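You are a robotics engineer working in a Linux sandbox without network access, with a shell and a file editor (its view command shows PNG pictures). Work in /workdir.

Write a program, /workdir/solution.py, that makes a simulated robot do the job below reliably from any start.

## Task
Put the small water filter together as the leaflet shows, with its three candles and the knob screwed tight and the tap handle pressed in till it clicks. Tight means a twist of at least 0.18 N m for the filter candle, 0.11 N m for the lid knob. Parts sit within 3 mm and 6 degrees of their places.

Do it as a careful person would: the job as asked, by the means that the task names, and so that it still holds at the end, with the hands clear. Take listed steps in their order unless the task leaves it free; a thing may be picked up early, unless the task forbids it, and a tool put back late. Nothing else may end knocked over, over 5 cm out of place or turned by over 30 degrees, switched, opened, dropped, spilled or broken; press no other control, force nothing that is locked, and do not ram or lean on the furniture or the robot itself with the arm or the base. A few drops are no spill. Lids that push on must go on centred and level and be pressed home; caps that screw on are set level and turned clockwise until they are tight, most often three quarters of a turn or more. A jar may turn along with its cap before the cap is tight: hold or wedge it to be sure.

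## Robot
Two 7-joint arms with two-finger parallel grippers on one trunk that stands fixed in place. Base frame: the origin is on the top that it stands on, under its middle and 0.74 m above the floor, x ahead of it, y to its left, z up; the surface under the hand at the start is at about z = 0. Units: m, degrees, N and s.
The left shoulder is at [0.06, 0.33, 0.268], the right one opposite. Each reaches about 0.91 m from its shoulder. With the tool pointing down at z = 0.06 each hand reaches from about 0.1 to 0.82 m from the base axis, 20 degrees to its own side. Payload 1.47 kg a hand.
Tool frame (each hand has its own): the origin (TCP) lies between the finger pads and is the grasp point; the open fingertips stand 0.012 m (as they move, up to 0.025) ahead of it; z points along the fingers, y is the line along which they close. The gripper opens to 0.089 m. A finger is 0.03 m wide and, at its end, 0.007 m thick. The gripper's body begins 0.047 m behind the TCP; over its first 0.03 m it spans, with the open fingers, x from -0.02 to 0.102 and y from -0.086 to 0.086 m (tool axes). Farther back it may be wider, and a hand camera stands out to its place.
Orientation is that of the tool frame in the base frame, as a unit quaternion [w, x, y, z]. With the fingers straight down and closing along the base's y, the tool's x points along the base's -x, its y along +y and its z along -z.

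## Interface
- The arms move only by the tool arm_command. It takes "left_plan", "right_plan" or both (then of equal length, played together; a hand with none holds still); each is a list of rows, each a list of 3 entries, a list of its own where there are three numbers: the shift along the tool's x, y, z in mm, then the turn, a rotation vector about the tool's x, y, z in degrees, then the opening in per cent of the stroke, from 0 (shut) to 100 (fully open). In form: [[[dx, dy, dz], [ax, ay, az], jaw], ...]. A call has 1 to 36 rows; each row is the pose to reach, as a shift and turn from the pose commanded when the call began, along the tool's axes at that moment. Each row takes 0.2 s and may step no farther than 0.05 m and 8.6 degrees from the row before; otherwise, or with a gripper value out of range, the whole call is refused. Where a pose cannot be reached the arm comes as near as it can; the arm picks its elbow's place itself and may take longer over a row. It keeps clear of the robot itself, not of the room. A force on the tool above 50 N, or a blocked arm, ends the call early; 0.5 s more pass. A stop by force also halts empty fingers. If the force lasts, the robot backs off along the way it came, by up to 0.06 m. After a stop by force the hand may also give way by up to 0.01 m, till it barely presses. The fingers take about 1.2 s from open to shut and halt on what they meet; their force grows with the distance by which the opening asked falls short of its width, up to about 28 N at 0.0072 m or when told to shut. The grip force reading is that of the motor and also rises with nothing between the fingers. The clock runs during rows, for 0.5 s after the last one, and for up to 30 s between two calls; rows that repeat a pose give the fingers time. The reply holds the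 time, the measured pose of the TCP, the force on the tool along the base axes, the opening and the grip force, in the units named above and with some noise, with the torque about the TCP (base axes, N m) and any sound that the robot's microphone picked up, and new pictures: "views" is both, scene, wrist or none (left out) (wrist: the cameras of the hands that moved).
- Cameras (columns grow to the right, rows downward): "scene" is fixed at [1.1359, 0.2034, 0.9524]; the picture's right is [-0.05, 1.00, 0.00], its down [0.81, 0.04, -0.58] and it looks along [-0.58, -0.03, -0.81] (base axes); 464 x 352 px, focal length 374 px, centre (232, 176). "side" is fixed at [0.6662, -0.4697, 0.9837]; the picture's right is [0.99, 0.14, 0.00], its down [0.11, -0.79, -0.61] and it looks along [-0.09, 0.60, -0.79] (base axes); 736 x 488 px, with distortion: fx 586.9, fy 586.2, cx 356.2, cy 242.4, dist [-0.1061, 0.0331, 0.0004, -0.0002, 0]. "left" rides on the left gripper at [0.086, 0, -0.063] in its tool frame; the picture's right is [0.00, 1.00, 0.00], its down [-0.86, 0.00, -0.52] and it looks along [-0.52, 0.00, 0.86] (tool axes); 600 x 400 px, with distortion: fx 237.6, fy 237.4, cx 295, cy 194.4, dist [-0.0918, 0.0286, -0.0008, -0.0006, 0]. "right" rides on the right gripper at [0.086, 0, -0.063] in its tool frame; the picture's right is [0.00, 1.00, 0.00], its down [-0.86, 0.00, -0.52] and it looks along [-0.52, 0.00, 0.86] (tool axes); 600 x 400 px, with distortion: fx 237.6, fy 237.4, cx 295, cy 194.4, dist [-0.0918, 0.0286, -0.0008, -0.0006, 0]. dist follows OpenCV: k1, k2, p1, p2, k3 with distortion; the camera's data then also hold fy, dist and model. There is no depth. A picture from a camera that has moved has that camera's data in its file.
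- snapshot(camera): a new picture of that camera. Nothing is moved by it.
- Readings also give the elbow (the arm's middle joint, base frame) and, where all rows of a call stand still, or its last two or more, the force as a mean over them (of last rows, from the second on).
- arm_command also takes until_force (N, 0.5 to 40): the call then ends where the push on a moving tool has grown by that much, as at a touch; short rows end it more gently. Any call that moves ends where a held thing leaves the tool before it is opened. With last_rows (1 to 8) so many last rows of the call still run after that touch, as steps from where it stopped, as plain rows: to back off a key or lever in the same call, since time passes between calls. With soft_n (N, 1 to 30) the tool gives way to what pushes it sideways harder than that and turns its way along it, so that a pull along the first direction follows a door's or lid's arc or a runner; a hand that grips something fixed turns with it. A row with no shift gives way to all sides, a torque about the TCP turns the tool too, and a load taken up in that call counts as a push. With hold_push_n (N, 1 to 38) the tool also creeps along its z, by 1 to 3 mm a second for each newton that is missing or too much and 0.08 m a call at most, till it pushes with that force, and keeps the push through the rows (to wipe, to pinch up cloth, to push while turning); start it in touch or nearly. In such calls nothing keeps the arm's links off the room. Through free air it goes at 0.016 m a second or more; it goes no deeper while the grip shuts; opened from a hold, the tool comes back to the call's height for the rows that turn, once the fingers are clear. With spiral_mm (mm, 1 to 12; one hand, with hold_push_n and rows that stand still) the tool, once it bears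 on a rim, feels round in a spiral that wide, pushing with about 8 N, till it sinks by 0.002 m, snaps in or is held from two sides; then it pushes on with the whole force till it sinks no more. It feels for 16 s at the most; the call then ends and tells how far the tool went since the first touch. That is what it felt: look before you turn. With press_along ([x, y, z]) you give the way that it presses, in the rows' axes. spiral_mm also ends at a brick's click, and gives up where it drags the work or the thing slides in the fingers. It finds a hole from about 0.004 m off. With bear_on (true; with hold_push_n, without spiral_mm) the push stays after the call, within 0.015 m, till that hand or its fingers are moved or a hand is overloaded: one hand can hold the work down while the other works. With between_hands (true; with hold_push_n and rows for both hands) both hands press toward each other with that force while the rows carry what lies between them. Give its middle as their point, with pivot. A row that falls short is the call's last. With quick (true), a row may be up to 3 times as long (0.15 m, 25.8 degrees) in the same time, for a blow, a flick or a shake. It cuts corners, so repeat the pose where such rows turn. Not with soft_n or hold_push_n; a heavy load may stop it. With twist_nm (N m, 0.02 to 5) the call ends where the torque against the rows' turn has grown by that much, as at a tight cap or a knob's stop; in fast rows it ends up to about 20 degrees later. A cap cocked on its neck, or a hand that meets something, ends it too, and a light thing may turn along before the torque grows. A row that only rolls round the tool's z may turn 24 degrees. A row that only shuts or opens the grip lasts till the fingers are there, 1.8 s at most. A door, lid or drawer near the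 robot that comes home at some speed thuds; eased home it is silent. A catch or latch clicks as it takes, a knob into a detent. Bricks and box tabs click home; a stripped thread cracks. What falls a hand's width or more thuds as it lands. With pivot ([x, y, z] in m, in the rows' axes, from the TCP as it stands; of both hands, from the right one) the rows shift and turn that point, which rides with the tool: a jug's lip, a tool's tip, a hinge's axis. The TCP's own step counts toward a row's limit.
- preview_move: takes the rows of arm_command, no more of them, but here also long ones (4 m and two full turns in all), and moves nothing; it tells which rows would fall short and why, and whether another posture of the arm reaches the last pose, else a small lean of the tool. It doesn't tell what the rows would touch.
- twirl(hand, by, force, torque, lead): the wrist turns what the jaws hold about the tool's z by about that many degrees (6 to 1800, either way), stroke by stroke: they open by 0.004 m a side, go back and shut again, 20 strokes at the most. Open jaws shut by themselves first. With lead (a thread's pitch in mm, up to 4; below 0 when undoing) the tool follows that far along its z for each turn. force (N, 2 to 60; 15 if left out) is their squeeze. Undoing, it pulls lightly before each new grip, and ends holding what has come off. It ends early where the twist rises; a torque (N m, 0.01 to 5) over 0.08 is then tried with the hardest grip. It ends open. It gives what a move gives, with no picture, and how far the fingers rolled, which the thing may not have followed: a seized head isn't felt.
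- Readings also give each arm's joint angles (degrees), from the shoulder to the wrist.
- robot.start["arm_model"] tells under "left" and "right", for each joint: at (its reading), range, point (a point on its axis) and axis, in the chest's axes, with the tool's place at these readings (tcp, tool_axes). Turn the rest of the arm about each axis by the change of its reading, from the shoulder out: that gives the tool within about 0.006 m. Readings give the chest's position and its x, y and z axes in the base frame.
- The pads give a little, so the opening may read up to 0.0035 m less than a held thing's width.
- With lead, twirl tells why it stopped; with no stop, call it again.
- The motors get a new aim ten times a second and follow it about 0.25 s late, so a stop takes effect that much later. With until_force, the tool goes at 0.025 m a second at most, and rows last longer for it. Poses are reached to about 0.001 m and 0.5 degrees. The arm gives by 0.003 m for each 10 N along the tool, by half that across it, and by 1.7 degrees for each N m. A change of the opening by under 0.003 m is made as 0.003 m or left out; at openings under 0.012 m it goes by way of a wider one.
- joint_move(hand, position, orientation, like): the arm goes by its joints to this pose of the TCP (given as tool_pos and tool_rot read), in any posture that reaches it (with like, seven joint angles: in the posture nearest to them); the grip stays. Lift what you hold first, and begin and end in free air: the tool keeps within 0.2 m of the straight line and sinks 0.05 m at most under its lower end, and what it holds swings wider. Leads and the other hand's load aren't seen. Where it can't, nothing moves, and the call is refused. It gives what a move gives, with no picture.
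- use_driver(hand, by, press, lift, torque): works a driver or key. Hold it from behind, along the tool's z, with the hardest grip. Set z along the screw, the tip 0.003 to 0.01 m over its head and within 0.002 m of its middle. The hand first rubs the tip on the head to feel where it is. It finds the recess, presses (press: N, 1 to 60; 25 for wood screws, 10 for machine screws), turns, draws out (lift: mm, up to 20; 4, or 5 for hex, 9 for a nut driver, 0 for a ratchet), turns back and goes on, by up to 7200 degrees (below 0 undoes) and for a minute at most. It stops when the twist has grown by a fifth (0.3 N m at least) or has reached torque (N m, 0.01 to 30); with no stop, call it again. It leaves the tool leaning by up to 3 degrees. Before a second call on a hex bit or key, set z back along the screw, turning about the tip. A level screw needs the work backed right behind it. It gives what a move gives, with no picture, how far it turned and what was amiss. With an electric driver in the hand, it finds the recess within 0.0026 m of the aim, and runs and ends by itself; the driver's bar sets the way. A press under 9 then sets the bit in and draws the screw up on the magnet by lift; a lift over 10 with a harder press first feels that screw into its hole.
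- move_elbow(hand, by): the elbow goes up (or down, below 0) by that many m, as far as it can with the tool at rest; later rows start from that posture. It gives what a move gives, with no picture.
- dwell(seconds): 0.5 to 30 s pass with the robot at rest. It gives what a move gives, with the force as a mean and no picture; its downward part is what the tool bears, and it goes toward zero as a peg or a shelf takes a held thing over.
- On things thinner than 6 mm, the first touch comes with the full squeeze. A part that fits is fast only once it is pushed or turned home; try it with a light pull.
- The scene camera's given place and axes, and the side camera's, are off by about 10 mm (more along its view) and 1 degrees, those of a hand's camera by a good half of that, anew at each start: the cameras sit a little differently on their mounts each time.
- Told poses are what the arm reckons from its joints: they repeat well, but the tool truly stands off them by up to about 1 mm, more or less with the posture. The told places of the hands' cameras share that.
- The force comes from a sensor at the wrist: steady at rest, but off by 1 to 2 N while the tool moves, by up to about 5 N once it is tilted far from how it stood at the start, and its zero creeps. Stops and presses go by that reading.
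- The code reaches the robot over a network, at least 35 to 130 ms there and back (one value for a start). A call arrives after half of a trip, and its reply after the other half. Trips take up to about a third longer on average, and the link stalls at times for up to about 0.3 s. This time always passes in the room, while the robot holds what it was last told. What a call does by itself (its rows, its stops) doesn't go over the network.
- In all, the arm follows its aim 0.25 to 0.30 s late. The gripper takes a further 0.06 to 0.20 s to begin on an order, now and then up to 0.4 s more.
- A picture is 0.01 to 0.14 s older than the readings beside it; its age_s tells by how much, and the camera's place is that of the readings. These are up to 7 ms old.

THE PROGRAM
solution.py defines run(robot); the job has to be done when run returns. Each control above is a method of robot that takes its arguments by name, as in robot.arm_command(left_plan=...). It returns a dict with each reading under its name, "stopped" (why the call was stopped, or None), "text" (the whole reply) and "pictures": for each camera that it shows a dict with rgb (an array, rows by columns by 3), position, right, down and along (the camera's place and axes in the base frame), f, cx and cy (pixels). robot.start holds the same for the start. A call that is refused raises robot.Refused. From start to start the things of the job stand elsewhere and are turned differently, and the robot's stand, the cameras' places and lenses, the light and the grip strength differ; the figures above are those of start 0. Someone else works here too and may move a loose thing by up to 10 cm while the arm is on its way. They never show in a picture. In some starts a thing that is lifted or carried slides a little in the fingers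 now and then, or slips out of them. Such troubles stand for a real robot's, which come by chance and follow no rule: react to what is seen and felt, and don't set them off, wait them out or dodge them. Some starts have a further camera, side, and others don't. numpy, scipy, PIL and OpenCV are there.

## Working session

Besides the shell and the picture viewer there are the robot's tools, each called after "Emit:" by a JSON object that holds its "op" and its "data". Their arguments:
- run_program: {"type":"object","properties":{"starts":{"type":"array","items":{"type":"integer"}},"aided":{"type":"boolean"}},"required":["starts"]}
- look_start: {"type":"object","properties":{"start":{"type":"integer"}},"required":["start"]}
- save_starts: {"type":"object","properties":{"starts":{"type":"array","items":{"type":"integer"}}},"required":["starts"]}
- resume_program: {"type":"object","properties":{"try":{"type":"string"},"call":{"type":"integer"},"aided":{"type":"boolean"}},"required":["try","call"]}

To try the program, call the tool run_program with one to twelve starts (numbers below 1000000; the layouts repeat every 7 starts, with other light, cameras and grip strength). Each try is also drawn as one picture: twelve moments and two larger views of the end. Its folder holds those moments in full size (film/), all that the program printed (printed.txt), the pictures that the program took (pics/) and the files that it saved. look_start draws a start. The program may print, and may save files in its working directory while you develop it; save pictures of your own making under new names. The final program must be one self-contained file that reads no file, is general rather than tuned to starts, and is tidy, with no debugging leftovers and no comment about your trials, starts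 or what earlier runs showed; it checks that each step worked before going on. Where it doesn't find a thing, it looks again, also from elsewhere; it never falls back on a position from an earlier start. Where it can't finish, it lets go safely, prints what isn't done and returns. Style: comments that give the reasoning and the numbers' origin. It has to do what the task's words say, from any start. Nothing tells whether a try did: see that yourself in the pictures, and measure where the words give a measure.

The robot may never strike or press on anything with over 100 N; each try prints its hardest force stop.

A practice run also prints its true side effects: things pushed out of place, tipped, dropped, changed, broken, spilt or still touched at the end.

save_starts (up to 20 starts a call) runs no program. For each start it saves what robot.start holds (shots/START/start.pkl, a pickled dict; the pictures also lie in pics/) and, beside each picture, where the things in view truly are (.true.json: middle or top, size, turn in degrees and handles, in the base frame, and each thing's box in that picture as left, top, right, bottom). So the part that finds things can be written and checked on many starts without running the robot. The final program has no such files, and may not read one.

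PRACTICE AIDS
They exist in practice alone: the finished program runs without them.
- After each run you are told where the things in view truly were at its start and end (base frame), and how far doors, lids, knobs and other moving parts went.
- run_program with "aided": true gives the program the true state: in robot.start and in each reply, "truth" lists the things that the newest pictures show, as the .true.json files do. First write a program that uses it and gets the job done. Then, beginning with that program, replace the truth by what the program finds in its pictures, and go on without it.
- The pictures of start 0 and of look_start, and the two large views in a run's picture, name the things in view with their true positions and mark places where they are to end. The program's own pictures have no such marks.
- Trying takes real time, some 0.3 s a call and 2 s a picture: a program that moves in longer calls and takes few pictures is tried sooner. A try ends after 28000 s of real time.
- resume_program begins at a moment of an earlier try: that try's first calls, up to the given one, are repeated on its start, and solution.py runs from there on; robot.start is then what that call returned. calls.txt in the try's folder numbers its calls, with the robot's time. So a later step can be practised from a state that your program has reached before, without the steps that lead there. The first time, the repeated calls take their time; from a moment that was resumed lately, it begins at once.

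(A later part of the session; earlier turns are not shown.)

```bash
cd /workdir; ls runs | tail -8; cat dev/g.sh; sed -n '/===== 4/,$p' runs/034_start26/log.txt | cut -c1-220 | head -150
```

```text
033_start3
033_start4
033_start5
034_start20
034_start21
034_start22
034_start23
034_start26
#!/bin/bash
# g.sh run: short righting log
echo "== $1"; grep " righting\|set down\|PRINT\|STOOD\|TRUTH down\|hole\|REFUSED" /workdir/runs/$1/log.txt | sed 's/  */ /g; s/ t[0-9]* / /; s/; the commanded.*//; s/tool \[[^]]*\] //; s/\.[0-9]\([] ]\)/\1/g' | cut -c1-120
#209 t288 ===== 4 seal 1
#212 t290 check plate 1 [0.23 0.11 0.  ] [39.9  0.   0. ]
#212 t290 check stud 1 [-0.18 -0.15  0.  ] [0. 0. 0.]
#217 t298 pick seal 1 [0.39 0.55] [597.6 109.8   0.  -55.3   0.    0. ]
#224 t306 PRINT seal 1: the fingers did not close on the seal as they should
#228 t309 PRINT seal 1: stopped in row 1 (left hand): the held thing left the tool
#262 t356 stray seal 1 [594.9 106.9] 4
#262 t356 lie seal [(0, 0.92), (0, 0.89), (1, 0.85), (43, 0.86), (90, 0.66)] [599.6 109.6   3.9] [-4.   0.3]
#262 t356 stray seal 0.77 [636.1 -20.9] 4
#262 t356 lie seal [(1, 0.91), (0, 0.88), (-4, 0.84), (36, 0.87), (88, 0.61)] [647.  -31.6   2.1] [17.7  0.5]
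#262 t356 stray seal 0.76 [603.4  18.4] 4
#262 t356 lie seal [(0, 0.85), (3, 0.81), (-1, 0.78), (38, 0.81), (152, 0.74)] [613.8   7.7   3.7] [62.3 -0. ]
#262 t356 found [('chamber', [324.0, -125.0], -1), ('gasket', [137.0, 69.0], -1), ('lid', [743.0, 141.0], -1), ('strainer', [139.0, 70.0], -1), ('candle', [386.0, 254.0], -1), ('candle', [561.0, 417.0], -1), ('candle', [
#266 t367 check plate 1 [-0.05 -0.    0.  ] [40.1  0.   0. ]
#266 t367 check stud 1 [0.26 0.05 0.  ] [0. 0. 0.]
#271 t374 pick seal 1 [0.06 0.7 ] [613.9   8.    0.  -54.3   0.    0. ]
#280 t383    TRUTH held seal off [ 0.5  -0.38 -0.  ] tool [ 0.62  0.03 -0.  ] tilt 0 yaw 42
#288 t393    TRUTH over seal off [0.09 0.3  0.4 ] tool [ 0.26 -0.17 -0.4 ] tilt 0 yaw 117
#289 t394 seal [ 0.5  0.2 -2.2] None
#296 t403 seal touched [ 0.1 -0.3 15.8]
#297 t404 seal pushed [ 0.1  0.2 15.3] [-0.4  0.6  4.8]
#298 t405 seal pushed [-0.   0.2 15.2] [-0.9  1.3 10.6]
#299 t406 seal pushed [-0.1  0.4 12. ] [ 0.4 -0.5 12.4]
#300 t407 seal pushed [-0.3  1.   7.9] [ 1.4 -0.3 12.4]
#301 t408 seal pushed [-0.9  1.2  3.9] [ 1.5 -0.7 12.7]
#302 t409 seal pushed [-1.4  1.5  0.1] [ 2.  -1.7 14. ]
#303 t410 seal pushed [-1.4  1.5  0.1] [-0.7  0.2 22.2]
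#309 t415 seal seen 1 0.2074
#309 t415 ===== 5 seal 2
#314 t424 check plate 0.98 [-1.2  1.1  0. ] [41.1  0.   0. ]
#314 t424 check stud 1 [-0.32  0.16  0.  ] [0. 0. 0.]
#319 t432 pick seal 1 [0.3  0.44] [646.7 -31.3   0.  -53.5   0.    0. ]
#328 t441    TRUTH held seal off [ 0.32  0.4  -0.  ] tool [ 0.04 -0.51 -0.  ] tilt 0 yaw 116
#329 t443 heard thud
#329 t443 PRINT seal 2: stopped in row 4 (left hand): the held thing left the tool
#331 t444    TRUTH trouble seal off [  19.     5.3 -109.5] tool [ 13.7 -15.2 109.4] tilt 180 yaw 129
#363 t489 stray seal 1 [595.1 107. ] 4
#363 t489 lie seal [(2, 0.93), (3, 0.89), (9, 0.85), (31, 0.87), (91, 0.66)] [599.7 109.7   3.9] [52.2  1.8]
#363 t489 stray seal 1 [660.5 -29.6] 4
#363 t489 lie seal [(-1, 0.91), (1, 0.88), (-8, 0.83), (41, 0.86), (87, 0.65)] [666.2 -26.3   3.4] [34.9 -1. ]
#363 t489 stray seal 1 [660.5 -29.6] 4
#363 t489 lie seal [(-1, 0.91), (1, 0.88), (-8, 0.83), (41, 0.86), (87, 0.65)] [666.2 -26.3   3.4] [34.9 -1. ]
#363 t489 found [('chamber', [324.0, -125.0], -1), ('gasket', [137.0, 70.0], -1), ('lid', [743.0, 140.0], -1), ('strainer', [139.0, 70.0], -1), ('candle', [738.0, 439.0], -1), ('candle', [561.0, 416.0], -1), ('candle', [
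#367 t506 check plate 0.96 [-0.34  0.    0.  ] [41.6  0.   0. ]
#367 t506 check stud 1 [0.05 0.01 0.  ] [0. 0. 0.]
#387 t533 lie seal [(1, 0.9), (8, 0.86), (-4, 0.83), (6, 0.85), (9, 0.79)] [600.1 109.7   3.5] [53.4  0.6]
#392 t544 pick seal 1 [-0.1  -0.03] [600.  109.7   0.  170.8   0.    0. ]
#401 t554    TRUTH held seal off [-0.18 -0.22  0.  ] tool [-0.1   0.26 -0.  ] tilt 0 yaw -42
#409 t566    TRUTH over seal off [ 0.58  0.09 -0.2 ] tool [-0.56  0.17  0.2 ] tilt 0 yaw 149
#410 t568 seal [ 0.2 -0.2 -1.5] stopped in row 1 (left hand): UF
#418 t577 seal touched [ 0.3 -0.1 15.9]
#419 t578 seal pushed [ 0.3 -0.1 15.3] [-0.3  0.7  6.3]
#420 t579 seal pushed [ 0.3  0.1 14.3] [-0.3  0.7 11.2]
#421 t580 seal pushed [ 0.3  0.1 10.9] [ 0.4  1.2 13.4]
#422 t581 seal pushed [-0.3  0.7  7.5] [ 1.4 -0.4 13.2]
#423 t582 seal pushed [-0.8  1.1  2.3] [ 1.3 -0.5 13.3]
#424 t583 seal pushed [-0.8  1.2  0.1] [ 0.9  0.  17.1]
#425 t584 seal pushed [-0.7  1.6  0. ] [-0.5  1.3 25.6]
#431 t590 seal seen 1 -0.09264
#431 t590 ===== 6 seal 3
#436 t596 check plate 1 [ 0.29 -0.95  0.  ] [39.9  0.   0. ]
#436 t596 check stud 1 [ 0.07 -0.02  0.  ] [0. 0. 0.]
#456 t629 lie seal [(0, 0.9), (0, 0.87), (0, 0.83), (15, 0.85), (83, 0.61)] [666.  -26.8   3.6] [15.2  0. ]
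#461 t640 pick seal 1 [0.51 0.23] [666.5 -26.5   0.   95.7   0.    0. ]
#467 t646 PRINT seal 3: the fingers did not close on the seal as they should
#501 t693 stray seal 1 [613.8 -46.4] 4
#501 t693 lie seal [(1, 0.9), (5, 0.86), (8, 0.83), (35, 0.86), (95, 0.63)] [619.2 -44.9   4. ] [-16.3   0.5]
#501 t693 found [('chamber', [324.0, -125.0], -1), ('gasket', [137.0, 69.0], -1), ('lid', [743.0, 140.0], -1), ('strainer', [139.0, 70.0], -1), ('candle', [738.0, 441.0], -1), ('candle', [386.0, 254.0], -1), ('candle', [
#505 t706 check plate 1 [-0.01 -0.11  0.  ] [39.4  0.   0. ]
#505 t706 check stud 1 [ 0.02 -0.2   0.  ] [0. 0. 0.]
#525 t735 lie seal [(-1, 0.91), (1, 0.87), (-7, 0.83), (15, 0.84), (69, 0.6)] [619.4 -45.    3.8] [ 7.  -0.8]
#530 t746 pick seal 1 [-0.04  0.05] [619.3 -45.    0.  250.    0.    0. ]
#537 t754    TRUTH held seal off [ 0.08  0.14 -0.  ] tool [-0.1  -0.12  0.  ] tilt 180 yaw 133
#546 t765    TRUTH over seal off [ 0.05  0.05 -0.1 ] tool [-0.04 -0.06  0.1 ] tilt 180 yaw 123
#547 t766 seal [ 0.6 -0.7 -1.7] stopped in row 1 (left hand): UF
#556 t777 seal touched [-0.  -0.4 17.1]
#557 t778 seal pushed [-0.1  0.  16.6] [0.4 0.  4. ]
#558 t779 seal pushed [ 0.1  0.2 15.2] [-0.2  1.3  9.7]
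#559 t780 seal pushed [ 0.2  0.3 11.7] [ 0.3  0.2 10.7]
#560 t781 seal pushed [-0.5  1.   7.6] [ 1.3 -0.2 10.7]
#561 t782 seal pushed [-1.   1.8  3.9] [ 1.5 -0.8 11.7]
#562 t783 seal pushed [-1.2  2.   0.3] [ 2.2 -1.6 12.7]
#563 t784 seal pushed [-1.2  1.9  0.1] [-0.4  0.7 20.2]
#569 t789 seal seen 1 0.1074
#569 t789 ===== 7 candle 1
#574 t796 check plate 1 [0.2  0.83 0.  ] [39.5  0.   0. ]
#574 t796 check stud 1 [-0.04  0.02  0.  ] [0. 0. 0.]
#579 t802 pick candle 0.5 [ 0.34 -0.42] [386.3 253.8   0.    7.9   0.    0. ]
#579 t802 PRINT candle 1: the candle is no longer where it was seen
#613 t848 stray candle 0.97 [385.6 254.4] 4
#613 t848 lie candle [(-1, 0.84), (0, 0.8), (1, 0.77), (90, 0.24)] [386.3 253.8  41.6] [27.4 -0.6]
#613 t848 found [('chamber', [324.0, -125.0], -1), ('gasket', [137.0, 69.0], -1), ('lid', [742.0, 140.0], -1), ('strainer', [139.0, 70.0], -1), ('candle', [561.0, 416.0], -1), ('candle', [737.0, 439.0], -1), ('knob', [56
#617 t857 check plate 1 [-0.07  0.08  0.  ] [39.  0.  0.]
#617 t857 check stud 1 [-0.07 -0.06  0.  ] [0. 0. 0.]
#622 t863 pick candle 1 [0.6 1.3] [561.3 417.4   0.   40.2   0.    0. ]
#631 t874    TRUTH held candle off [-0.23  0.08 -0.  ] tool [-0.21 -0.12  0.  ] tilt 0 yaw 160
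#639 t883    TRUTH over candle off [-0.4  0.2 -4.5] tool [-0.5 -0.1  4.5] tilt 0 yaw 144
#640 t884 touch stopped in row 1 (left hand): UF [0.1 0.3 5.1]
#641 t885 pushed [0.1 0.3 5.1] [-1.   1.2  3.9] [0.06 0.15 0.03]
#644 t888 touch stopped in row 1 (left hand): UF [0.9 1.1 5.3]
#645 t889 pushed [0.8 1.  5.3] [-1.   1.8  5.4] [-0.01  0.2   0.04]
#648 t892 touch stopped in row 1 (left hand): UF [0.  0.6 5.1]
#649 t893 pushed [0.  0.6 5.1] [1.3 1.3 4.9] [-0.02  0.11 -0.01]
#652 t896 touch stopped in row 1 (left hand): UF [-1.3  0.7  5.8]
#653 t897 pushed [-0.9  0.5  5.2] [2.8 1.1 4.9] [-0.04  0.2   0.  ]
#656 t900 touch stopped in row 1 (left hand): UF [-0.6  0.   5.2]
#657 t901 pushed [-0.6 -0.2  5.2] [1.  4.  5.2] [-0.14  0.01  0.  ]
#660 t904 touch stopped in row 1 (left hand): UF [ 0.2 -1.7  5.2]
#661 t905 pushed [ 0.2 -1.8  5.1] [1.2 4.  4.8] [-0.04  0.14  0.01]
#664 t908 touch stopped in row 1 (left hand): UF [ 1.4 -1.5  5.1]
#665 t909 pushed [ 0.9 -0.7  5.1] [-1.2  1.8  5.6] [-0.04  0.07  0.  ]
#668 t911 touch stopped in row 1 (left hand): UF [0.6 1.6 5.3]
#669 t912 pushed [0.7 1.4 5.2] [ 2.  -2.3  4.2] [0.02 0.18 0.01]
#672 t915 touch stopped in row 1 (left hand): UF [-1.1  2.1  5.4]
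#673 t916 pushed [-0.9  2.   5.1] [ 3.7 -0.9  4.2] [-0.01  0.14  0.04]
#676 t919 touch stopped in row 1 (left hand): UF [-1.4  0.8  5.7]
#677 t920 pushed [-1.   0.9  5.1] [4.9 3.  3.7] [-0.07  0.22 -0.01]
#680 t923 touch stopped in row 1 (left hand): UF [-0.2 -0.7  5.6]
#681 t924 pushed [ 0.3 -1.   5.3] [1.7 3.9 3.5] [-0.25  0.22  0.  ]
#684 t927 touch stopped in row 1 (left hand): UF [ 1.5 -1.7  5. ]
#685 t928 pushed [ 1.7 -1.8  5. ] [-1.9  2.1  5. ] [-0.04  0.12 -0.01]
#688 t931 touch stopped in row 1 (left hand): UF [2.1 1.2 5. ]
#689 t932 pushed [2.3 1.  5.1] [-1.8  1.5  5. ] [-0.03  0.11  0.02]
#690 t933 PRINT candle 1: the candle does not go into its seat
#692 t934    TRUTH trouble candle off [-0.2 -0.2 -5.1] tool [-0.2  0.2  5.1] tilt 0 yaw 144
#694 t936 set down [619.6 329.9  71.8] 70 1000 [  0.   28.1   0.  106.2   0.   45.7  -2.9]
#699 t943 PRINT candle 1: the hand does not get to its place
#701 t944    TRUTH trouble candle off [ 0.2 -0.4 -4.7] tool [0.2 0.4 4.7] tilt 0 yaw 144
#703 t948 set down [619.6 329.9  71.8] 70 1000 [  0.   28.1   0.  106.2  -0.   45.7  -2.9]
#709 t955 PRINT candle 1: the hand does not get to its place
#711 t956    TRUTH trouble candle off [ 0.1  0.4 -4.2] tool [ 0.1 -0.4  4.2] tilt 0 yaw 144
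#713 t959 set down [619.6 329.9  71.8] 71 1000 [  0.   28.1   0.  106.2   0.   45.7  -3.1]
#719 t966 PRINT candle 1: the hand does not get to its place
#721 t967    TRUTH trouble candle off [-0.9 -0.1 -3.7] tool [-0.9  0.1  3.7] tilt 0 yaw 144
#723 t971 set down [619.6 329.9  71.8] 70 1000 [  0.   28.1   0.  106.2  -0.   45.7  -2.9]
#729 t978 PRINT candle 1: the hand does not get to its place
#729 t978 PRINT Not done: candle 1, candle 2, candle 3, the plate's turn, the gasket, the chamber, the strainer, the lid, the knob
#731 t981 set down [619.6 329.9  71.8] 70 1000 [  0.   28.1   0.  106.2  -0.   45.7  -2.7]
#737 t988 PRINT clearing the hands: the hand does not get to its place
#739 t989    TRUTH end candle off [-0.5  0.5 -3.1] tool [-0.5 -0.4  3.1] tilt 0 yaw 144
```

```bash
cd /workdir; cat dev/drop3.py; cat dev/w4.py dev/w5.py
```

```text
_pick = Job.pick
def _pick_and_drop(job, part):
    arm, kind = job.arm, part.kind
    if not hasattr(job, 'todrop'):
        job.rng = rng = np.random.default_rng(int(job.robot.start['left_tool_pos'][0] * 1e4 + job.robot.start['pictures']['left']['rgb'][::7, ::7].sum()) + SEED)
        job.todrop = [k for k, p in DROPS.items() if rng.random() < p]; print('own drops:', [k.name for k in job.todrop])
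    rng = job.rng
    if kind not in job.todrop or kind in (SEAL, CANDLE) and rng.random() > 1 / (3 - len(job.parts(kind))): return _pick(job, part)
    job.todrop.remove(kind); job.rise, rise = (lambda: None), job.rise
    def late():
        if job.held is None: rise()
    job.rise = late
    try: _pick(job, part)
    finally: del job.rise
    lean = rng.uniform(0, 8) if kind.radius > .06 else rng.uniform(8, 30)
    arm.move(job.within_reach(arm.pos + rng.uniform(.07, .15) * UP, arm.rot)); level = arm.rot
    arm.move(arm.pos, turn(point(unit(rng.uniform(0, 360)), 0), lean) @ level)
    job.held = None; arm.grip(job.grip.opening + .015); arm.call('dwell', seconds=1); arm.move(arm.pos + .03 * UP, level)
    raise Trouble(f'own drop of the {kind.name}, lean {lean:.0f}')
Job.pick = _pick_and_drop
# offline: look_round + plans on a saved run
import sys,glob,pickle,time
exec(''.join(open(f'/workdir/src/{n}.py').read() for n in ('a_core','b_vision','c_parts','c2_fallen','d_bench','e_job')))
np.set_printoptions(precision=1,suppress=True,linewidth=200)
def LOG(*a): print('  ',*a)
def load(f): return pickle.load(open(f,'rb'))
def job_of(run,k):
    class R: start=load('/workdir/shots/0/start.pkl')
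    job=Job(R); s=load(f'/workdir/runs/{run}/state{k:02d}.pk'); K={k.name:k for k in LOOSE+[TANK]}
    vars(job.eye).update(s['eye']); job.leaflet=s['leaflet']; job.tabletop=np.unpackbits(s['tabletop'])[:job.tabletop.size].reshape(job.tabletop.shape)>0
    job.rounds=1; job.loose=[Part(K[n],p) if len(p)==6 else Lying(K[n],*p) for n,p in s['loose']]; job.built=[Part(K[n],p) for n,p in s['built']]; job.tank=job.built[0]
    return job
if __name__=='__main__':
  for run in sys.argv[1:]:
    job=job_of(run,2); t=time.time()
    job.find_things(Survey([View(load(f)['pic'],job.eye) for f in sorted(glob.glob(f'/workdir/runs/{run}/*_02.pkl'))])); print(run,'time',time.time()-t)
    for p in list(job.loose):
        if isinstance(p,Lying) and p.tilt>15:
            t=time.time()
            try: g,seq=job.plan_righting(p)
            except Trouble as e: print(e); continue
            L=lambda r: round(math.degrees(math.acos(-r[2,2])))*(1 if r[2,0]>0 else -1)
            print(p.kind.name,round(p.tilt),round(p.heading),g.pos*1000,'lean',L(g.rot),g.then is not None and L(g.then),job.arm.posture(g.pos,g.rot).angles,round(job.margin(g.pos,g.rot,g.grip.opening,job.beneath(p))*1000,1),round(g.grip.width*1000),[(L(q.rot),L(q.then)) for q in seq],round(time.time()-t,1))
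    print([(round(v*1000),np.round(xy*1000).tolist()) for v,xy in job.free_spots()])
exec(open('/workdir/dev/w4.py').read().split("if __name__")[0])
exec('def eye_of'+open('/workdir/dev/vt.py').read().split('def eye_of')[1])
NAME={'handle':'tap handle','knob':'lid knob','candle':'filter candle','seal':'candle seal','cartridge':'mineral cartridge'}
def cases(runs):
    """(run,n,kind,files,truth) for each inspect"""
    out=[]
    for run in runs:
        fs=sorted(glob.glob(f'/workdir/runs/{run}/0*.pkl')); ns=[int(f.split('/')[-1][:4]) for f in fs]
        L=open(f'/workdir/runs/{run}/log.txt').read().split('\n')
        for a,l in zip(L,L[1:]):
            w=l.split()
            if len(w)>3 and w[2]=='lie' and ' stray ' not in a and w[3] in NAME:
                n=int(w[0][1:]); i=ns.index(n); xy=np.array(l.split('] [')[1].split()[:2],float)/1000
                T=[t for f in fs[i-2:i+1] for t in load(f)['truth'] if t['name']==NAME[w[3]]]
                if T: out.append((run,n,w[3],fs[i-2:i+1],min(T,key=lambda t:norm(np.array(t['centre'][:2])-xy))))
    return out
def vw(f): d=load(f); return View(d['pic'],eye_of(d))
```

```bash
cd /workdir; grep -n "^#2[12][0-9] \|^#46[0-9] " runs/034_start26/moves.txt | cut -c1-190; echo; grep -n "^#6[3-4][0-9] \|^#69[0-9] " runs/034_start26/moves.txt | cut -c1-190
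```

```text
174:#210 t289.2 arm_command l  [388.7  40.2 258.6] o30.4 g0.1 F[0.4, 0.3, -0.2] M[-0.04, 0.07, 0.02] j7 80.8  
175:#211 t290.2 dwell l  [388.8  40.2 258.8] o30.4 g0.0 F[0.2, 0.4, -0.2] M[-0.06, 0.04, 0.01] j7 81.0  
176:#213 t291.8 arm_command l  [388.8  40.9 315.2] o30.0 g0.2 F[0.6, 0.3, 0.1] M[-0.04, 0.09, 0.01] j7 81.3  
177:#214 t294.5 joint_move l  [538.1 152.9 315.1] o30.0 g0.1 F[0.2, 0.2, -0.1] M[-0.03, 0.04, 0.01] j7 -16.3  
178:#215 t296.5 arm_command l  [537.3 151.9  95. ] o44.6 g0.1 F[0.1, 0.2, -0.1] M[-0.04, 0.01, 0.01] j7 -15.4  
179:#216 t297.5 dwell l  [537.1 152.   95.3] o43.9 g0.0 F[0.2, 0.1, -0.2] M[-0.02, 0.03, 0.0] j7 -15.4  
180:#218 t299.4 arm_command l  [597.8 110.1  95.4] o43.9 g0.1 F[0.4, 0.2, -0.4] M[-0.04, 0.06, 0.01] j7 -12.1  
181:#219 t300.3 arm_command l  [598.3 109.4  43.4] o44.6 g0.0 F[0.5, 0.3, 0.0] M[-0.04, 0.07, 0.0] j7 -12.6  
182:#220 t301.4 dwell l  [597.9 109.5  43.4] o43.9 g0.1 F[0.5, 0.3, -0.1] M[-0.05, 0.08, 0.0] j7 -12.6  
183:#221 t302.2 arm_command l  [597.3 109.7  43.5] o43.9 g0.1 F[0.6, 0.3, -0.1] M[-0.04, 0.09, 0.01] j7 -12.1  
184:#222 t302.9 arm_command l  [597.3 109.7  42.3] o43.9 g0.0 F[0.5, 0.4, -0.3] M[-0.06, 0.09, 0.02] j7 -12.2  
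185:#223 t304.2 arm_command l {'until_force': 4} [598.4 110.1  26.6] o43.9 g0.1 F[0.2, 0.2, 0.2] M[-0.03, 0.03, 0.01] j7 -12.6  
186:#224 t305.6 arm_command l  [598.1 110.   26.4] o26.1 g19.5 F[0.1, 0.3, 0.7] M[-0.06, 0.07, 0.01] j7 -12.5  
187:#225 t306.6 dwell l  [598.1 110.   26.2] o34.7 g0.1 F[0.4, 0.2, 0.1] M[-0.02, 0.06, 0.01] j7 -12.5  
188:#227 t307.7 dwell l  [598.1 110.   26.3] o32.3 g0.0 F[0.3, 0.3, 0.0] M[-0.04, 0.04, 0.01] j7 -12.5  
189:#228 t308.9 arm_command l  [598.2 110.   52.5] o24.8 g19.1 F[0.4, 0.1, 0.1] M[-0.02, 0.07, 0.0] j7 -12.6 stopped in row 1 (left hand): the held thing left the tool 
190:#229 t310.0 dwell l  [598.1 110.2  52.2] o26.7 g0.0 F[0.5, 0.2, 0.0] M[-0.03, 0.09, 0.0] j7 -12.6  
377:#460 t639.7 dwell l  [625.1  19.7  79.3] o43.9 g0.1 F[0.0, -0.3, 0.3] M[0.06, 0.04, 0.03] j7 -6.6  
378:#462 t641.0 arm_command l  [662.2 -23.6  79.7] o43.9 g0.0 F[0.2, -0.3, 0.4] M[0.05, 0.03, 0.02] j7 -3.0  
379:#463 t642.1 arm_command l  [662.1 -23.8  42.1] o43.9 g0.0 F[0.0, -0.1, 0.0] M[0.02, 0.01, 0.03] j7 -4.1  
380:#464 t643.2 dwell l  [662.  -23.9  42.3] o43.9 g0.0 F[0.1, -0.2, 0.1] M[0.04, 0.03, 0.03] j7 -4.1  
381:#465 t644.0 arm_command l  [662.3 -23.6  43.2] o43.9 g0.1 F[0.2, -0.2, 0.2] M[0.03, 0.04, 0.03] j7 -3.8  
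382:#466 t645.1 arm_command l {'until_force': 4} [662.5 -24.   28. ] o43.9 g0.0 F[0.2, -0.3, 0.1] M[0.05, 0.05, 0.03] j7 -3.2  
383:#467 t646.3 arm_command l  [662.6 -24.   27.9] o27.1 g0.1 F[0.2, -0.3, 0.0] M[0.06, 0.04, 0.02] j7 -3.2  
384:#468 t647.4 dwell l  [662.6 -24.   28. ] o27.1 g0.0 F[0.2, -0.3, 0.0] M[0.06, 0.04, 0.02] j7 -3.2  

511:#630 t873.5 dwell l  [561.8 417.9  71.7] o38.3 g26.6 F[0.3, 0.6, 0.3] M[-0.08, 0.07, 0.02] j7 -0.6  
512:#632 t876.0 arm_command l  [562.1 417.  361.4] o38.3 g26.2 F[0.5, 0.5, -1.4] M[-0.05, 0.1, 0.03] j7 0.1  
513:#633 t877.6 joint_move l  [440.1  84.  361.6] o38.3 g26.5 F[0.5, 0.9, -1.0] M[-0.12, 0.08, 0.01] j7 30.0  
514:#634 t879.0 arm_command l  [442.3  85.4 241.1] o38.3 g26.1 F[0.2, 0.7, -1.0] M[-0.08, 0.06, 0.02] j7 30.0  
515:#635 t880.0 dwell l  [442.2  85.7 240.7] o38.3 g26.3 F[0.1, 0.7, -1.1] M[-0.08, 0.04, 0.02] j7 30.0  
516:#636 t880.8 arm_command l  [441.   84.7 241.3] o38.3 g26.1 F[0.2, 0.6, -1.0] M[-0.07, 0.05, 0.02] j7 30.2  
517:#637 t881.6 arm_command l  [441.   84.6 240.5] o38.3 g26.4 F[0.2, 0.7, -1.0] M[-0.08, 0.05, 0.02] j7 29.7  
518:#638 t882.6 dwell l  [441.   84.6 240.2] o38.3 g26.1 F[0.3, 0.6, -1.0] M[-0.08, 0.07, 0.02] j7 29.7  
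519:#640 t884.1 arm_command l {'until_force': 4} [441.   85.2 228.8] o38.3 g25.9 F[0.2, 0.4, 0.4] M[0.03, 0.1, 0.02] j7 30.1 stopped in row 1 (left hand): UF 
520:#641 t885.3 arm_command l {'hold_push_n': 5} [441.   85.2 228.8] o38.3 g26.5 F[-1.0, 1.2, 3.9] M[0.06, 0.15, 0.03] j7 30.1  
521:#642 t886.3 arm_command l  [440.7  85.3 228.8] o38.3 g26.1 F[2.2, 0.4, 2.4] M[0.04, 0.1, 0.01] j7 30.1  
522:#643 t887.1 arm_command l  [440.8  85.4 228.9] o38.3 g26.6 F[1.8, -0.2, -3.4] M[-0.07, -0.16, 0.04] j7 29.5  
523:#644 t888.2 arm_command l {'until_force': 4} [441.8  86.  229. ] o38.3 g26.2 F[0.4, 0.5, -0.1] M[-0.07, 0.11, 0.04] j7 29.4 stopped in row 1 (left hand): UF 
524:#645 t889.4 arm_command l {'hold_push_n': 5} [441.7  85.9 229. ] o38.3 g26.2 F[-1.0, 1.8, 5.4] M[-0.01, 0.2, 0.04] j7 29.4  
525:#646 t890.1 arm_command l  [441.7  85.9 229. ] o38.3 g26.4 F[0.2, 1.0, 2.4] M[-0.05, 0.13, 0.04] j7 29.4  
526:#647 t891.0 arm_command l  [440.   86.  229.7] o38.3 g27.0 F[3.1, -0.5, -2.7] M[-0.14, -0.13, 0.03] j7 29.9  
527:#648 t892.0 arm_command l {'until_force': 4} [440.9  85.5 228.8] o38.3 g26.5 F[0.5, 0.8, 0.7] M[-0.09, 0.02, 0.01] j7 29.9 stopped in row 1 (left hand): UF 
528:#649 t893.2 arm_command l {'hold_push_n': 5} [440.9  85.5 228.8] o38.3 g26.3 F[1.3, 1.3, 4.9] M[-0.02, 0.11, -0.01] j7 29.9  
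569:#690 t932.6 arm_command l  [442.9  85.9 228.8] o38.3 g26.6 F[2.0, 0.4, 2.1] M[-0.05, 0.02, 0.02] j7 29.7  
570:#691 t933.7 dwell l  [442.7  86.  228.8] o38.3 g26.4 F[2.2, 0.6, 2.6] M[-0.07, 0.0, 0.03] j7 29.7  
571:#693 t934.8 dwell l  [442.7  86.  228.8] o38.3 g26.5 F[2.2, 0.6, 2.5] M[-0.07, 0.0, 0.03] j7 29.7  
572:#694 t936.2 arm_command l  [443.4  86.3 360.3] o38.3 g26.8 F[0.6, 0.7, -2.9] M[-0.05, 0.04, 0.02] j7 29.4  
573:#695 t938.2 joint_move l  [620.  331.2 361.1] o38.3 g26.4 F[0.5, 0.8, -2.9] M[-0.06, 0.04, 0.02] j7 -3.2  
574:#696 t940.4 arm_command l  [620.8 327.5 101.5] o38.3 g26.6 F[0.2, 0.7, 4.0] M[-0.05, 0.15, 0.0] j7 -2.9  
575:#697 t941.4 dwell l  [620.8 327.4 101.5] o38.3 g26.2 F[-0.2, 0.8, 4.1] M[-0.05, 0.14, 0.0] j7 -2.9  
576:#698 t942.2 arm_command l  [620.7 327.5 101.5] o38.3 g26.6 F[-1.9, -2.7, 11.7] M[-0.05, 0.34, 0.0] j7 -2.8  
577:#699 t943.1 arm_command l  [622.2 329.5 101.4] o38.3 g26.2 F[-0.8, -3.4, 15.9] M[0.05, 0.09, -0.02] j7 -3.2  
```

```bash
cd /workdir; for r in runs/028_start* runs/031_start* runs/034_start*; do echo == $r; grep "TRUTH over\|touch\|pushed \[" $r/log.txt | grep -v "seal " | sed 's/stopped in row 1 (left hand): //; s/  */ /g; s/ off \[[^]]*\]//; s/ tilt.*//' | cut -d' ' -f3- | cut -c1-60 | head -40 | tr '\n' ';' | cut -c1-1300; echo; done
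```

```text
== runs/028_start1
TRUTH over handle tool [-0.28 -0.05 0.4 ];touch UF [ 0.57 -0.37 0.5 ];TRUTH over cartridge tool [-0.39 0.03 -0.4 ];touch UF [ 1.3 -0.7 -0.4];TRUTH over plate tool [-1.1 0.2 -0.3];touch UF [ 0.01 -0.13 0.1 ];TRUTH over candle tool [-0.3 0.46 -0.7 ];touch UF [ 0.08 -0.14 0.1 ];TRUTH over candle tool [-0.51 -0.08 -0.7 ];touch UF [0.11 0.19 0.1 ];TRUTH over candle tool [-0.93 -0.12 -0.61];touch UF [ 0.12 -0.17 -0.2 ];TRUTH over gasket tool [ 0.29 -0.21 -0.07];TRUTH over chamber tool [-0.6 0.91 0.49];touch UF [ 0.52 -0.92 0.1 ];TRUTH over strainer tool [0.37 0.2 0.7 ];touch stopped in row 2 (left hand): UF [ 0.3 -0.57 0.1 ];TRUTH over lid tool [-0.5 -0.13 0.2 ];touch UF [ 0.46 -0.05 0.1 ];TRUTH over knob tool [-0.06 0.19 0.4 ];touch UF [-0.35 -0.23 -0.5 ];

== runs/028_start6
TRUTH over handle tool [-0.4 -0.4 2.8];touch UF [0.1 0. 3.1];pushed [ 0.3 -0.1 2.7] [-1.1 1. 5.3] [0.11 0.15 0.01];touch UF [0.4 0.9 3. ];pushed [0.6 0.7 2.7] [-0.4 -0.5 4.9] [0.03 0.12 0.01];touch UF [-0.4 0.6 3.1];pushed [0.1 0.4 2.7] [-0.7 1.1 5.2] [ 0.12 0.11 -0.01];touch UF [-0.6 -0.1 3. ];pushed [-0.6 -0.2 2.8] [-0.1 1.5 5.6] [0.1 0.14 0. ];touch UF [-1.2 0.1 13.7];pushed [-0.5 -0.9 2.8] [-0.9 1. 5.6] [ 0.12 0.2 -0.01];touch UF [-0. -0.8 13.7];pushed [ 0.6 -0.9 2.5] [-1.4 0.9 3.6] [0.05 0.09 0.01];touch UF [ 0.4 -0.1 14.2];pushed [ 1.9 -0.8 1.3] [-1.6 0.5 3.8] [0.07 0.06 0. ];TRUTH over cartridge tool [-0.73 0.58 0.2 ];touch UF [ 0.83 -0.21 0. ];TRUTH over plate tool [ 0.17 -0.21 -0.1 ];touch UF [-0.13 -0.44 -0. ];TRUTH over candle tool [-0.79 0.45 0.3 ];touch UF [0.26 0.06 0.4 ];TRUTH over candle tool [-1.3 -0.2 0.1];touch UF [ 0.07 -0.15 0. ];TRUTH over candle tool [-0. 0.28 -0.1 ];touch UF [ 0.51 -0.36 0. ];TRUTH over gasket tool [-1.4 -0.3 3.5];TRUTH over chamber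 tool [-0.21 -0.17 0.79];touch UF [-0.04 -0.14 0.6 ];

== runs/028_start7
TRUTH over handle tool [1. 0.1 3.9];touch UF [0.2 0.4 4. ];pushed [0.4 0.2 3.6] [-1.3 1. 5. ] [ 0.09 0.1 -0.01];touch UF [0.7 0.6 4.1];pushed [0.9 0.6 3.6] [-0.9 0.1 5.2] [0.04 0.1 0. ];touch UF [-0. 0.6 4.1];pushed [0.4 0.3 3.6] [-1.2 1.1 5.8] [0.07 0.18 0. ];touch UF [-0.8 -0.5 3.9];pushed [-0.6 -0.7 3.9] [-0.2 0.6 4.3] [ 0.09 0.08 -0.01];touch UF [-1.5 -0.6 14.9];pushed [-0.3 -1.4 3.5] [-1.3 1. 5.3] [0.08 0.16 0. ];touch UF [ 0.4 -0.9 15.5];pushed [ 0.6 -1.1 3.3] [-1. 0.5 4.4] [ 0.05 0. -0.02];touch UF [1.5 0.6 4.2];pushed [1.8 0.3 3.7] [-1.3 0. 3.9] [0.03 0. 0. ];touch UF [0.2 1.9 4.5];pushed [0.5 2. 4.1] [ 0.3 -1.5 5.2] [0.01 0.05 0. ];touch UF [-1.8 1.4 14.7];pushed [-1.4 1.1 4.8] [ 1.4 -0.7 4.8] [0.09 0.08 0. ];touch UF [-2.1 -1.7 4.3];pushed [-2.2 -1.6 4.1] [ 1.2 -0.5 4.6] [ 0.1 0.03 -0.01];touch UF [-1.4 -1.7 15.5];pushed [-1.1 -1.6 3.9] [-2.1 1. 5.2] [ 0.17 0.14 -0.01];touch UF [ 2.7 -1.8 3.2];pushed [ 3.1 -1.9 2.3] [-1.9 -0.6 3.7] [ 0.03 -0.01 -0.02];touch UF [2.6 2. 3.8];pushed [2.7 1.5 3.4] [-0.5 0.2 5.4] [ 0.1 0.03 -0.02];TRUTH over handle tool [1.2 0.2 0.5];touch UF [0.2 0.25 0.4 ];TRUTH over cartridge tool [-0.36 -0.18 0.3 ];touch UF [0.31 0.27 0.5 ];TRUTH over plate tool [ 0.2 -0.2 2.4];touch UF [ 1.2 -0.2 2.4];TRUTH over candle tool [ 1.4 -0.1 -0. ];touch UF [ 0

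== runs/028_start9

== runs/031_start14
TRUTH over handle tool [ 0.48 -0.12 0.1 ];touch UF [0.71 0.12 0.5 ];TRUTH over cartridge tool [-0.09 -0.19 0.3 ];touch UF [ 0.42 -0. 0.41];TRUTH over plate tool [-0.37 -0.34 -0.4 ];touch UF [ 0.92 -0.66 0.1 ];TRUTH over candle tool [-0.77 0.1 -0.4 ];touch UF [ 0.17 -0.08 0.1 ];TRUTH over candle tool [-0.81 -0.32 0.1 ];touch UF [0.49 0.15 0.1 ];TRUTH over candle tool [-0.88 -0.01 -0.4 ];touch UF [0.09 0.01 0.4 ];TRUTH over gasket tool [-0. -0.18 0.29];TRUTH over chamber tool [-0.8 -1.2 0.6];touch UF [ 0.06 -0.1 0.1 ];TRUTH over strainer tool [-0.64 0.17 0.2 ];touch stopped in row 2 (left hand): UF [-0.05 0.18 -0.1 ];TRUTH over lid tool [-0.76 -0.28 -0.26];touch UF [-0.16 -0.09 -0.2 ];TRUTH over knob tool [ 0.03 -0.2 -0.6 ];touch UF [-0.18 0.65 -0.9 ];

== runs/031_start16

== runs/031_start17
TRUTH over handle tool [-0.48 -0.01 -0.5 ];touch UF [-0.1 0. 11.2];pushed [ 0.3 -0.08 0.1 ] [-0.8 1.4 5.7] [0.04 0.04 0.01];TRUTH over cartridge tool [-0.5 0.5 4.9];touch UF [ 0. -0.2 6.5];pushed [ 0. -0.2 6.5] [-1.9 1. 5.2] [ 0.05 0.06 -0.01];TRUTH over plate tool [-0.06 -0.21 0.2 ];touch UF [-0.02 -0.26 0.2 ];TRUTH over candle tool [-1.1 -0.4 0.1];touch UF [0.53 0.09 0.3 ];TRUTH over candle tool [-0.68 -0.25 -0.9 ];touch UF [ 0.32 -0.07 -0.1 ];TRUTH over candle tool [-0.26 0.12 -0.7 ];touch UF [-0.02 0.13 -0.4 ];TRUTH over gasket tool [-0.2 -0.2 3.2];TRUTH over chamber tool [ 0.83 -0.42 0.19];touch UF [-0.34 0.52 0.2 ];TRUTH over strainer tool [-0.65 -0.45 -0.4 ];touch stopped in row 2 (left hand): UF [-0.17 -0.45 0. ];TRUTH over lid tool [-1.5 0.1 1.7];touch UF [-0.3 -0.1 2. ];TRUTH over knob tool [-0.49 -0.26 0.2 ];touch UF [-0.21 0.05 -0.6 ];

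== runs/031_start18
TRUTH over handle tool [ 0.71 0.54 -0.5 ];touch UF [ 0.31 -0.27 0.2 ];TRUTH over cartridge tool [0.67 0.55 0.1 ];touch UF [-0.16 -0.89 0.2 ];TRUTH over plate tool [-0.23 0.02 0.1 ];touch UF [ 0.63 0.21 -0.1 ];TRUTH over candle tool [-0.15 0.56 -0.1 ];touch UF [ 0.13 0.05 -0. ];TRUTH over candle tool [0.24 0.12 0. ];touch UF [0.45 0.55 0.1 ];TRUTH over candle tool [ 0.17 0.27 -0.1 ];touch UF [-0.04 -0.1 -0. ];TRUTH over gasket tool [ 0.1 0.01 -0.34];TRUTH over chamber tool [0.75 0.82 0.49];touch UF [ 0.44 -0.97 0.1 ];TRUTH over strainer tool [ 0.24 0.64 -0.6 ];touch stopped in row 2 (left hand): UF [ 0.43 -0.45 -0.1 ];TRUTH over lid tool [-1.3 0.6 -0.7];touch UF [ 0.27 -0.29 0.1 ];TRUTH over knob tool [-0.33 0.16 -0. ];touch UF [ 0.8 -0.4 6.7];pushed [ 0.7 -0.2 -1. ] [-2.3 1.4 5.9] [0.13 0.03 0.02];

== runs/034_start20
TRUTH over handle tool [ 0.85 0.43 -0.7 ];touch UF [ 0.04 0.14 -0.4 ];TRUTH over cartridge tool [1.1 0.4 0.2];touch UF [ 0.47 -0.43 0.2 ];TRUTH over plate tool [ 0.29 -0.68 0.1 ];touch UF [-0.42 0.29 0.2 ];TRUTH over candle tool [1.1 0.3 0. ];touch UF [ 1.1 -0.9 0.1];TRUTH over candle tool [ 0.96 -0.98 -0.8 ];touch UF [ 0.12 -0.23 -0.1 ];TRUTH over candle tool [1.5 0.1 0. ];touch UF [-0.33 0.31 0.1 ];TRUTH over gasket tool [-0.38 -0.05 -0.6 ];TRUTH over chamber tool [0.35 0.59 0.4 ];touch UF [ 0.08 -0.15 0.2 ];TRUTH over strainer tool [ 0.43 0.94 -0.81];touch stopped in row 2 (left hand): UF [ 0.75 -0.53 -0.8 ];TRUTH over lid tool [-0.02 0.11 -0.2 ];touch UF [ 0.45 -0.28 0.3 ];TRUTH over knob tool [ 1.1 0.3 -0.4];touch UF [ 0.42 0.17 -0.8 ];

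== runs/034_start21
TRUTH over handle tool [-0.09 0.09 -0.1 ];touch UF [-0.02 -0.4 0.5 ];TRUTH over cartridge tool [-0.25 -0.67 0.1 ];touch UF [-0.54 0. 0.41];TRUTH over plate tool [-0.29 0.28 -0.5 ];touch UF [ 0.95 -0.54 -0.1 ];TRUTH over candle tool [-0.39 -0.02 -0.21];touch UF [ 0.26 -0.42 0.3 ];TRUTH over candle tool [-0.37 0.38 -0.4 ];touch UF [ 0.21 -0.1 -0.1 ];TRUTH over candle tool [-0.44 -0.63 0.1 ];touch UF [ 0. -0.62 0.1 ];TRUTH over gasket tool [ 0.52 0.51 -0.52];TRUTH over chamber tool [-1.3 0.5 0.5];touch UF [-0.02 -0.23 0.2 ];TRUTH over strainer tool [-0.34 0.67 -0.2 ];touch stopped in row 2 (left hand): UF [ 0.75 0.8 -0.1 ];TRUTH over lid tool [-0.89 0.03 -0.71];touch UF [ 0.2 -0.73 -0.1 ];TRUTH over knob tool [0.23 0.58 0.3 ];touch UF [-0.3 -0.33 -0.9 ];

== runs/034_start22
TRUTH over handle tool [ 0.35 0.11 -0. ];touch UF [-0.64 0.13 0.4 ];TRUTH over cartridge tool [-1.1 0.1 0.1];touch UF [ 0.38 -0.35 -0.4 ];TRUTH over plate tool [-0.92 -0.2 -0.5 ];touch UF [ 0.62 0.1 -0. ];TRUTH over candle tool [-1.2 -0.3 0.1];touch UF [ 0.27 -0.41 0.1 ];TRUTH over candle tool [-0.06 -0.52 -0.2 ];touch UF [0.14 0.02 0. ];TRUTH over candle tool [-0.64 0.06 -0.03];touch UF [ 0.33 -0.18 0.3 ];TRUTH over gasket tool [0.08 0.07 0.42];TRUTH over chamber tool [-0.9 0.55 0.71];touch UF [ 0.62 -0.59 -0.1 ];TRUTH over strainer tool [-0.45 -0.55 -0.3 ];touch stopped in row 2 (left hand): UF [ 0.08 -0.95 0.1 ];TRUTH over lid tool [-1.1 -0.1 0.4];touch UF [ 0.2 -0.2 -0.1];TRUTH over knob tool [-0.55 -0.36 -0.3 ];touch UF [-0.07 -0.47 -0.6 ];

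== runs/034_start23
TRUTH over handle tool [ 0.52 0.21 -0.61];touch UF [-0.01 0.17 -0.3 ];TRUTH over cartridge tool [-0.24 0.25 -0.4 ];touch UF [ 0.11 0.06 -0. ];TRUTH over plate tool [-0.31 0.67 -0.2 ];touch UF [-0.32 0.16 -0.3 ];TRUTH over candle tool [-0.47 -0.55 -0. ];touch UF [ 0.23 -0.31 0.3 ];TRUTH over candle tool [-0.44 0.37 -0.4 ];touch UF [-0.08 -0.02 0.3 ];TRUTH over candle tool [-0.57 0.17 -0.62];touch UF [-0.04 0.05 0.4 ];TRUTH over gasket tool [ 0.66 0.16 -0.16];TRUTH over chamber tool [ 1.1 0.8 -0.4];touch UF [ 0.1 -0.02 0.1 ];TRUTH over strainer tool [-0.26 -0.55 0.5 ];touch stopped in row 2 (left hand): UF [ 0.09 0.42 -0.3 ];TRUTH over lid tool [ 0.01 -0.22 -0.68];touch UF [0.02 0.05 0.1 ];TRUTH over knob tool [ 0.19 -0.38 -0.4 ];touch UF [ 0.45 0.12 -0.7 ];

== runs/034_start26
TRUTH over handle tool [ 1.2 -0.1 -0.2];touch UF [-0.1 0.42 0.2 ];TRUTH over cartridge tool [-0.08 0.2 0.1 ];touch UF [ 0.06 -0.49 0.5 ];TRUTH over plate tool [-0.32 -0.65 -0.5 ];touch UF [ 0.27 -0.48 0.3 ];TRUTH over candle tool [-0.5 -0.1 4.5];touch UF [0.1 0.3 5.1];pushed [0.1 0.3 5.1] [-1. 1.2 3.9] [0.06 0.15 0.03];touch UF [0.9 1.1 5.3];pushed [0.8 1. 5.3] [-1. 1.8 5.4] [-0.01 0.2 0.04];touch UF [0. 0.6 5.1];pushed [0. 0.6 5.1] [1.3 1.3 4.9] [-0.02 0.11 -0.01];touch UF [-1.3 0.7 5.8];pushed [-0.9 0.5 5.2] [2.8 1.1 4.9] [-0.04 0.2 0. ];touch UF [-0.6 0. 5.2];pushed [-0.6 -0.2 5.2] [1. 4. 5.2] [-0.14 0.01 0. ];touch UF [ 0.2 -1.7 5.2];pushed [ 0.2 -1.8 5.1] [1.2 4. 4.8] [-0.04 0.14 0.01];touch UF [ 1.4 -1.5 5.1];pushed [ 0.9 -0.7 5.1] [-1.2 1.8 5.6] [-0.04 0.07 0. ];touch UF [0.6 1.6 5.3];pushed [0.7 1.4 5.2] [ 2. -2.3 4.2] [0.02 0.18 0.01];touch UF [-1.1 2.1 5.4];pushed [-0.9 2. 5.1] [ 3.7 -0.9 4.2] [-0.01 0.14 0.04];touch UF [-1.4 0.8 5.7];pushed [-1. 0.9 5.1] [4.9 3. 3.7]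 [-0.07 0.22 -0.01];touch UF [-0.2 -0.7 5.6];pushed [ 0.3 -1. 5.3] [1.7 3.9 3.5] [-0.25 0.22 0. ];touch UF [ 1.5 -1.7 5. ];pushed [ 1.7 -1.8 5. ] [-1.9 2.1 5. ] [-0.04 0.12 -0.01];touch UF [2.1 1.2 5. ];pushed [2.3 1. 5.1] [-1.8 1.5 5. ] [-0.03 0.11 0.02];
```

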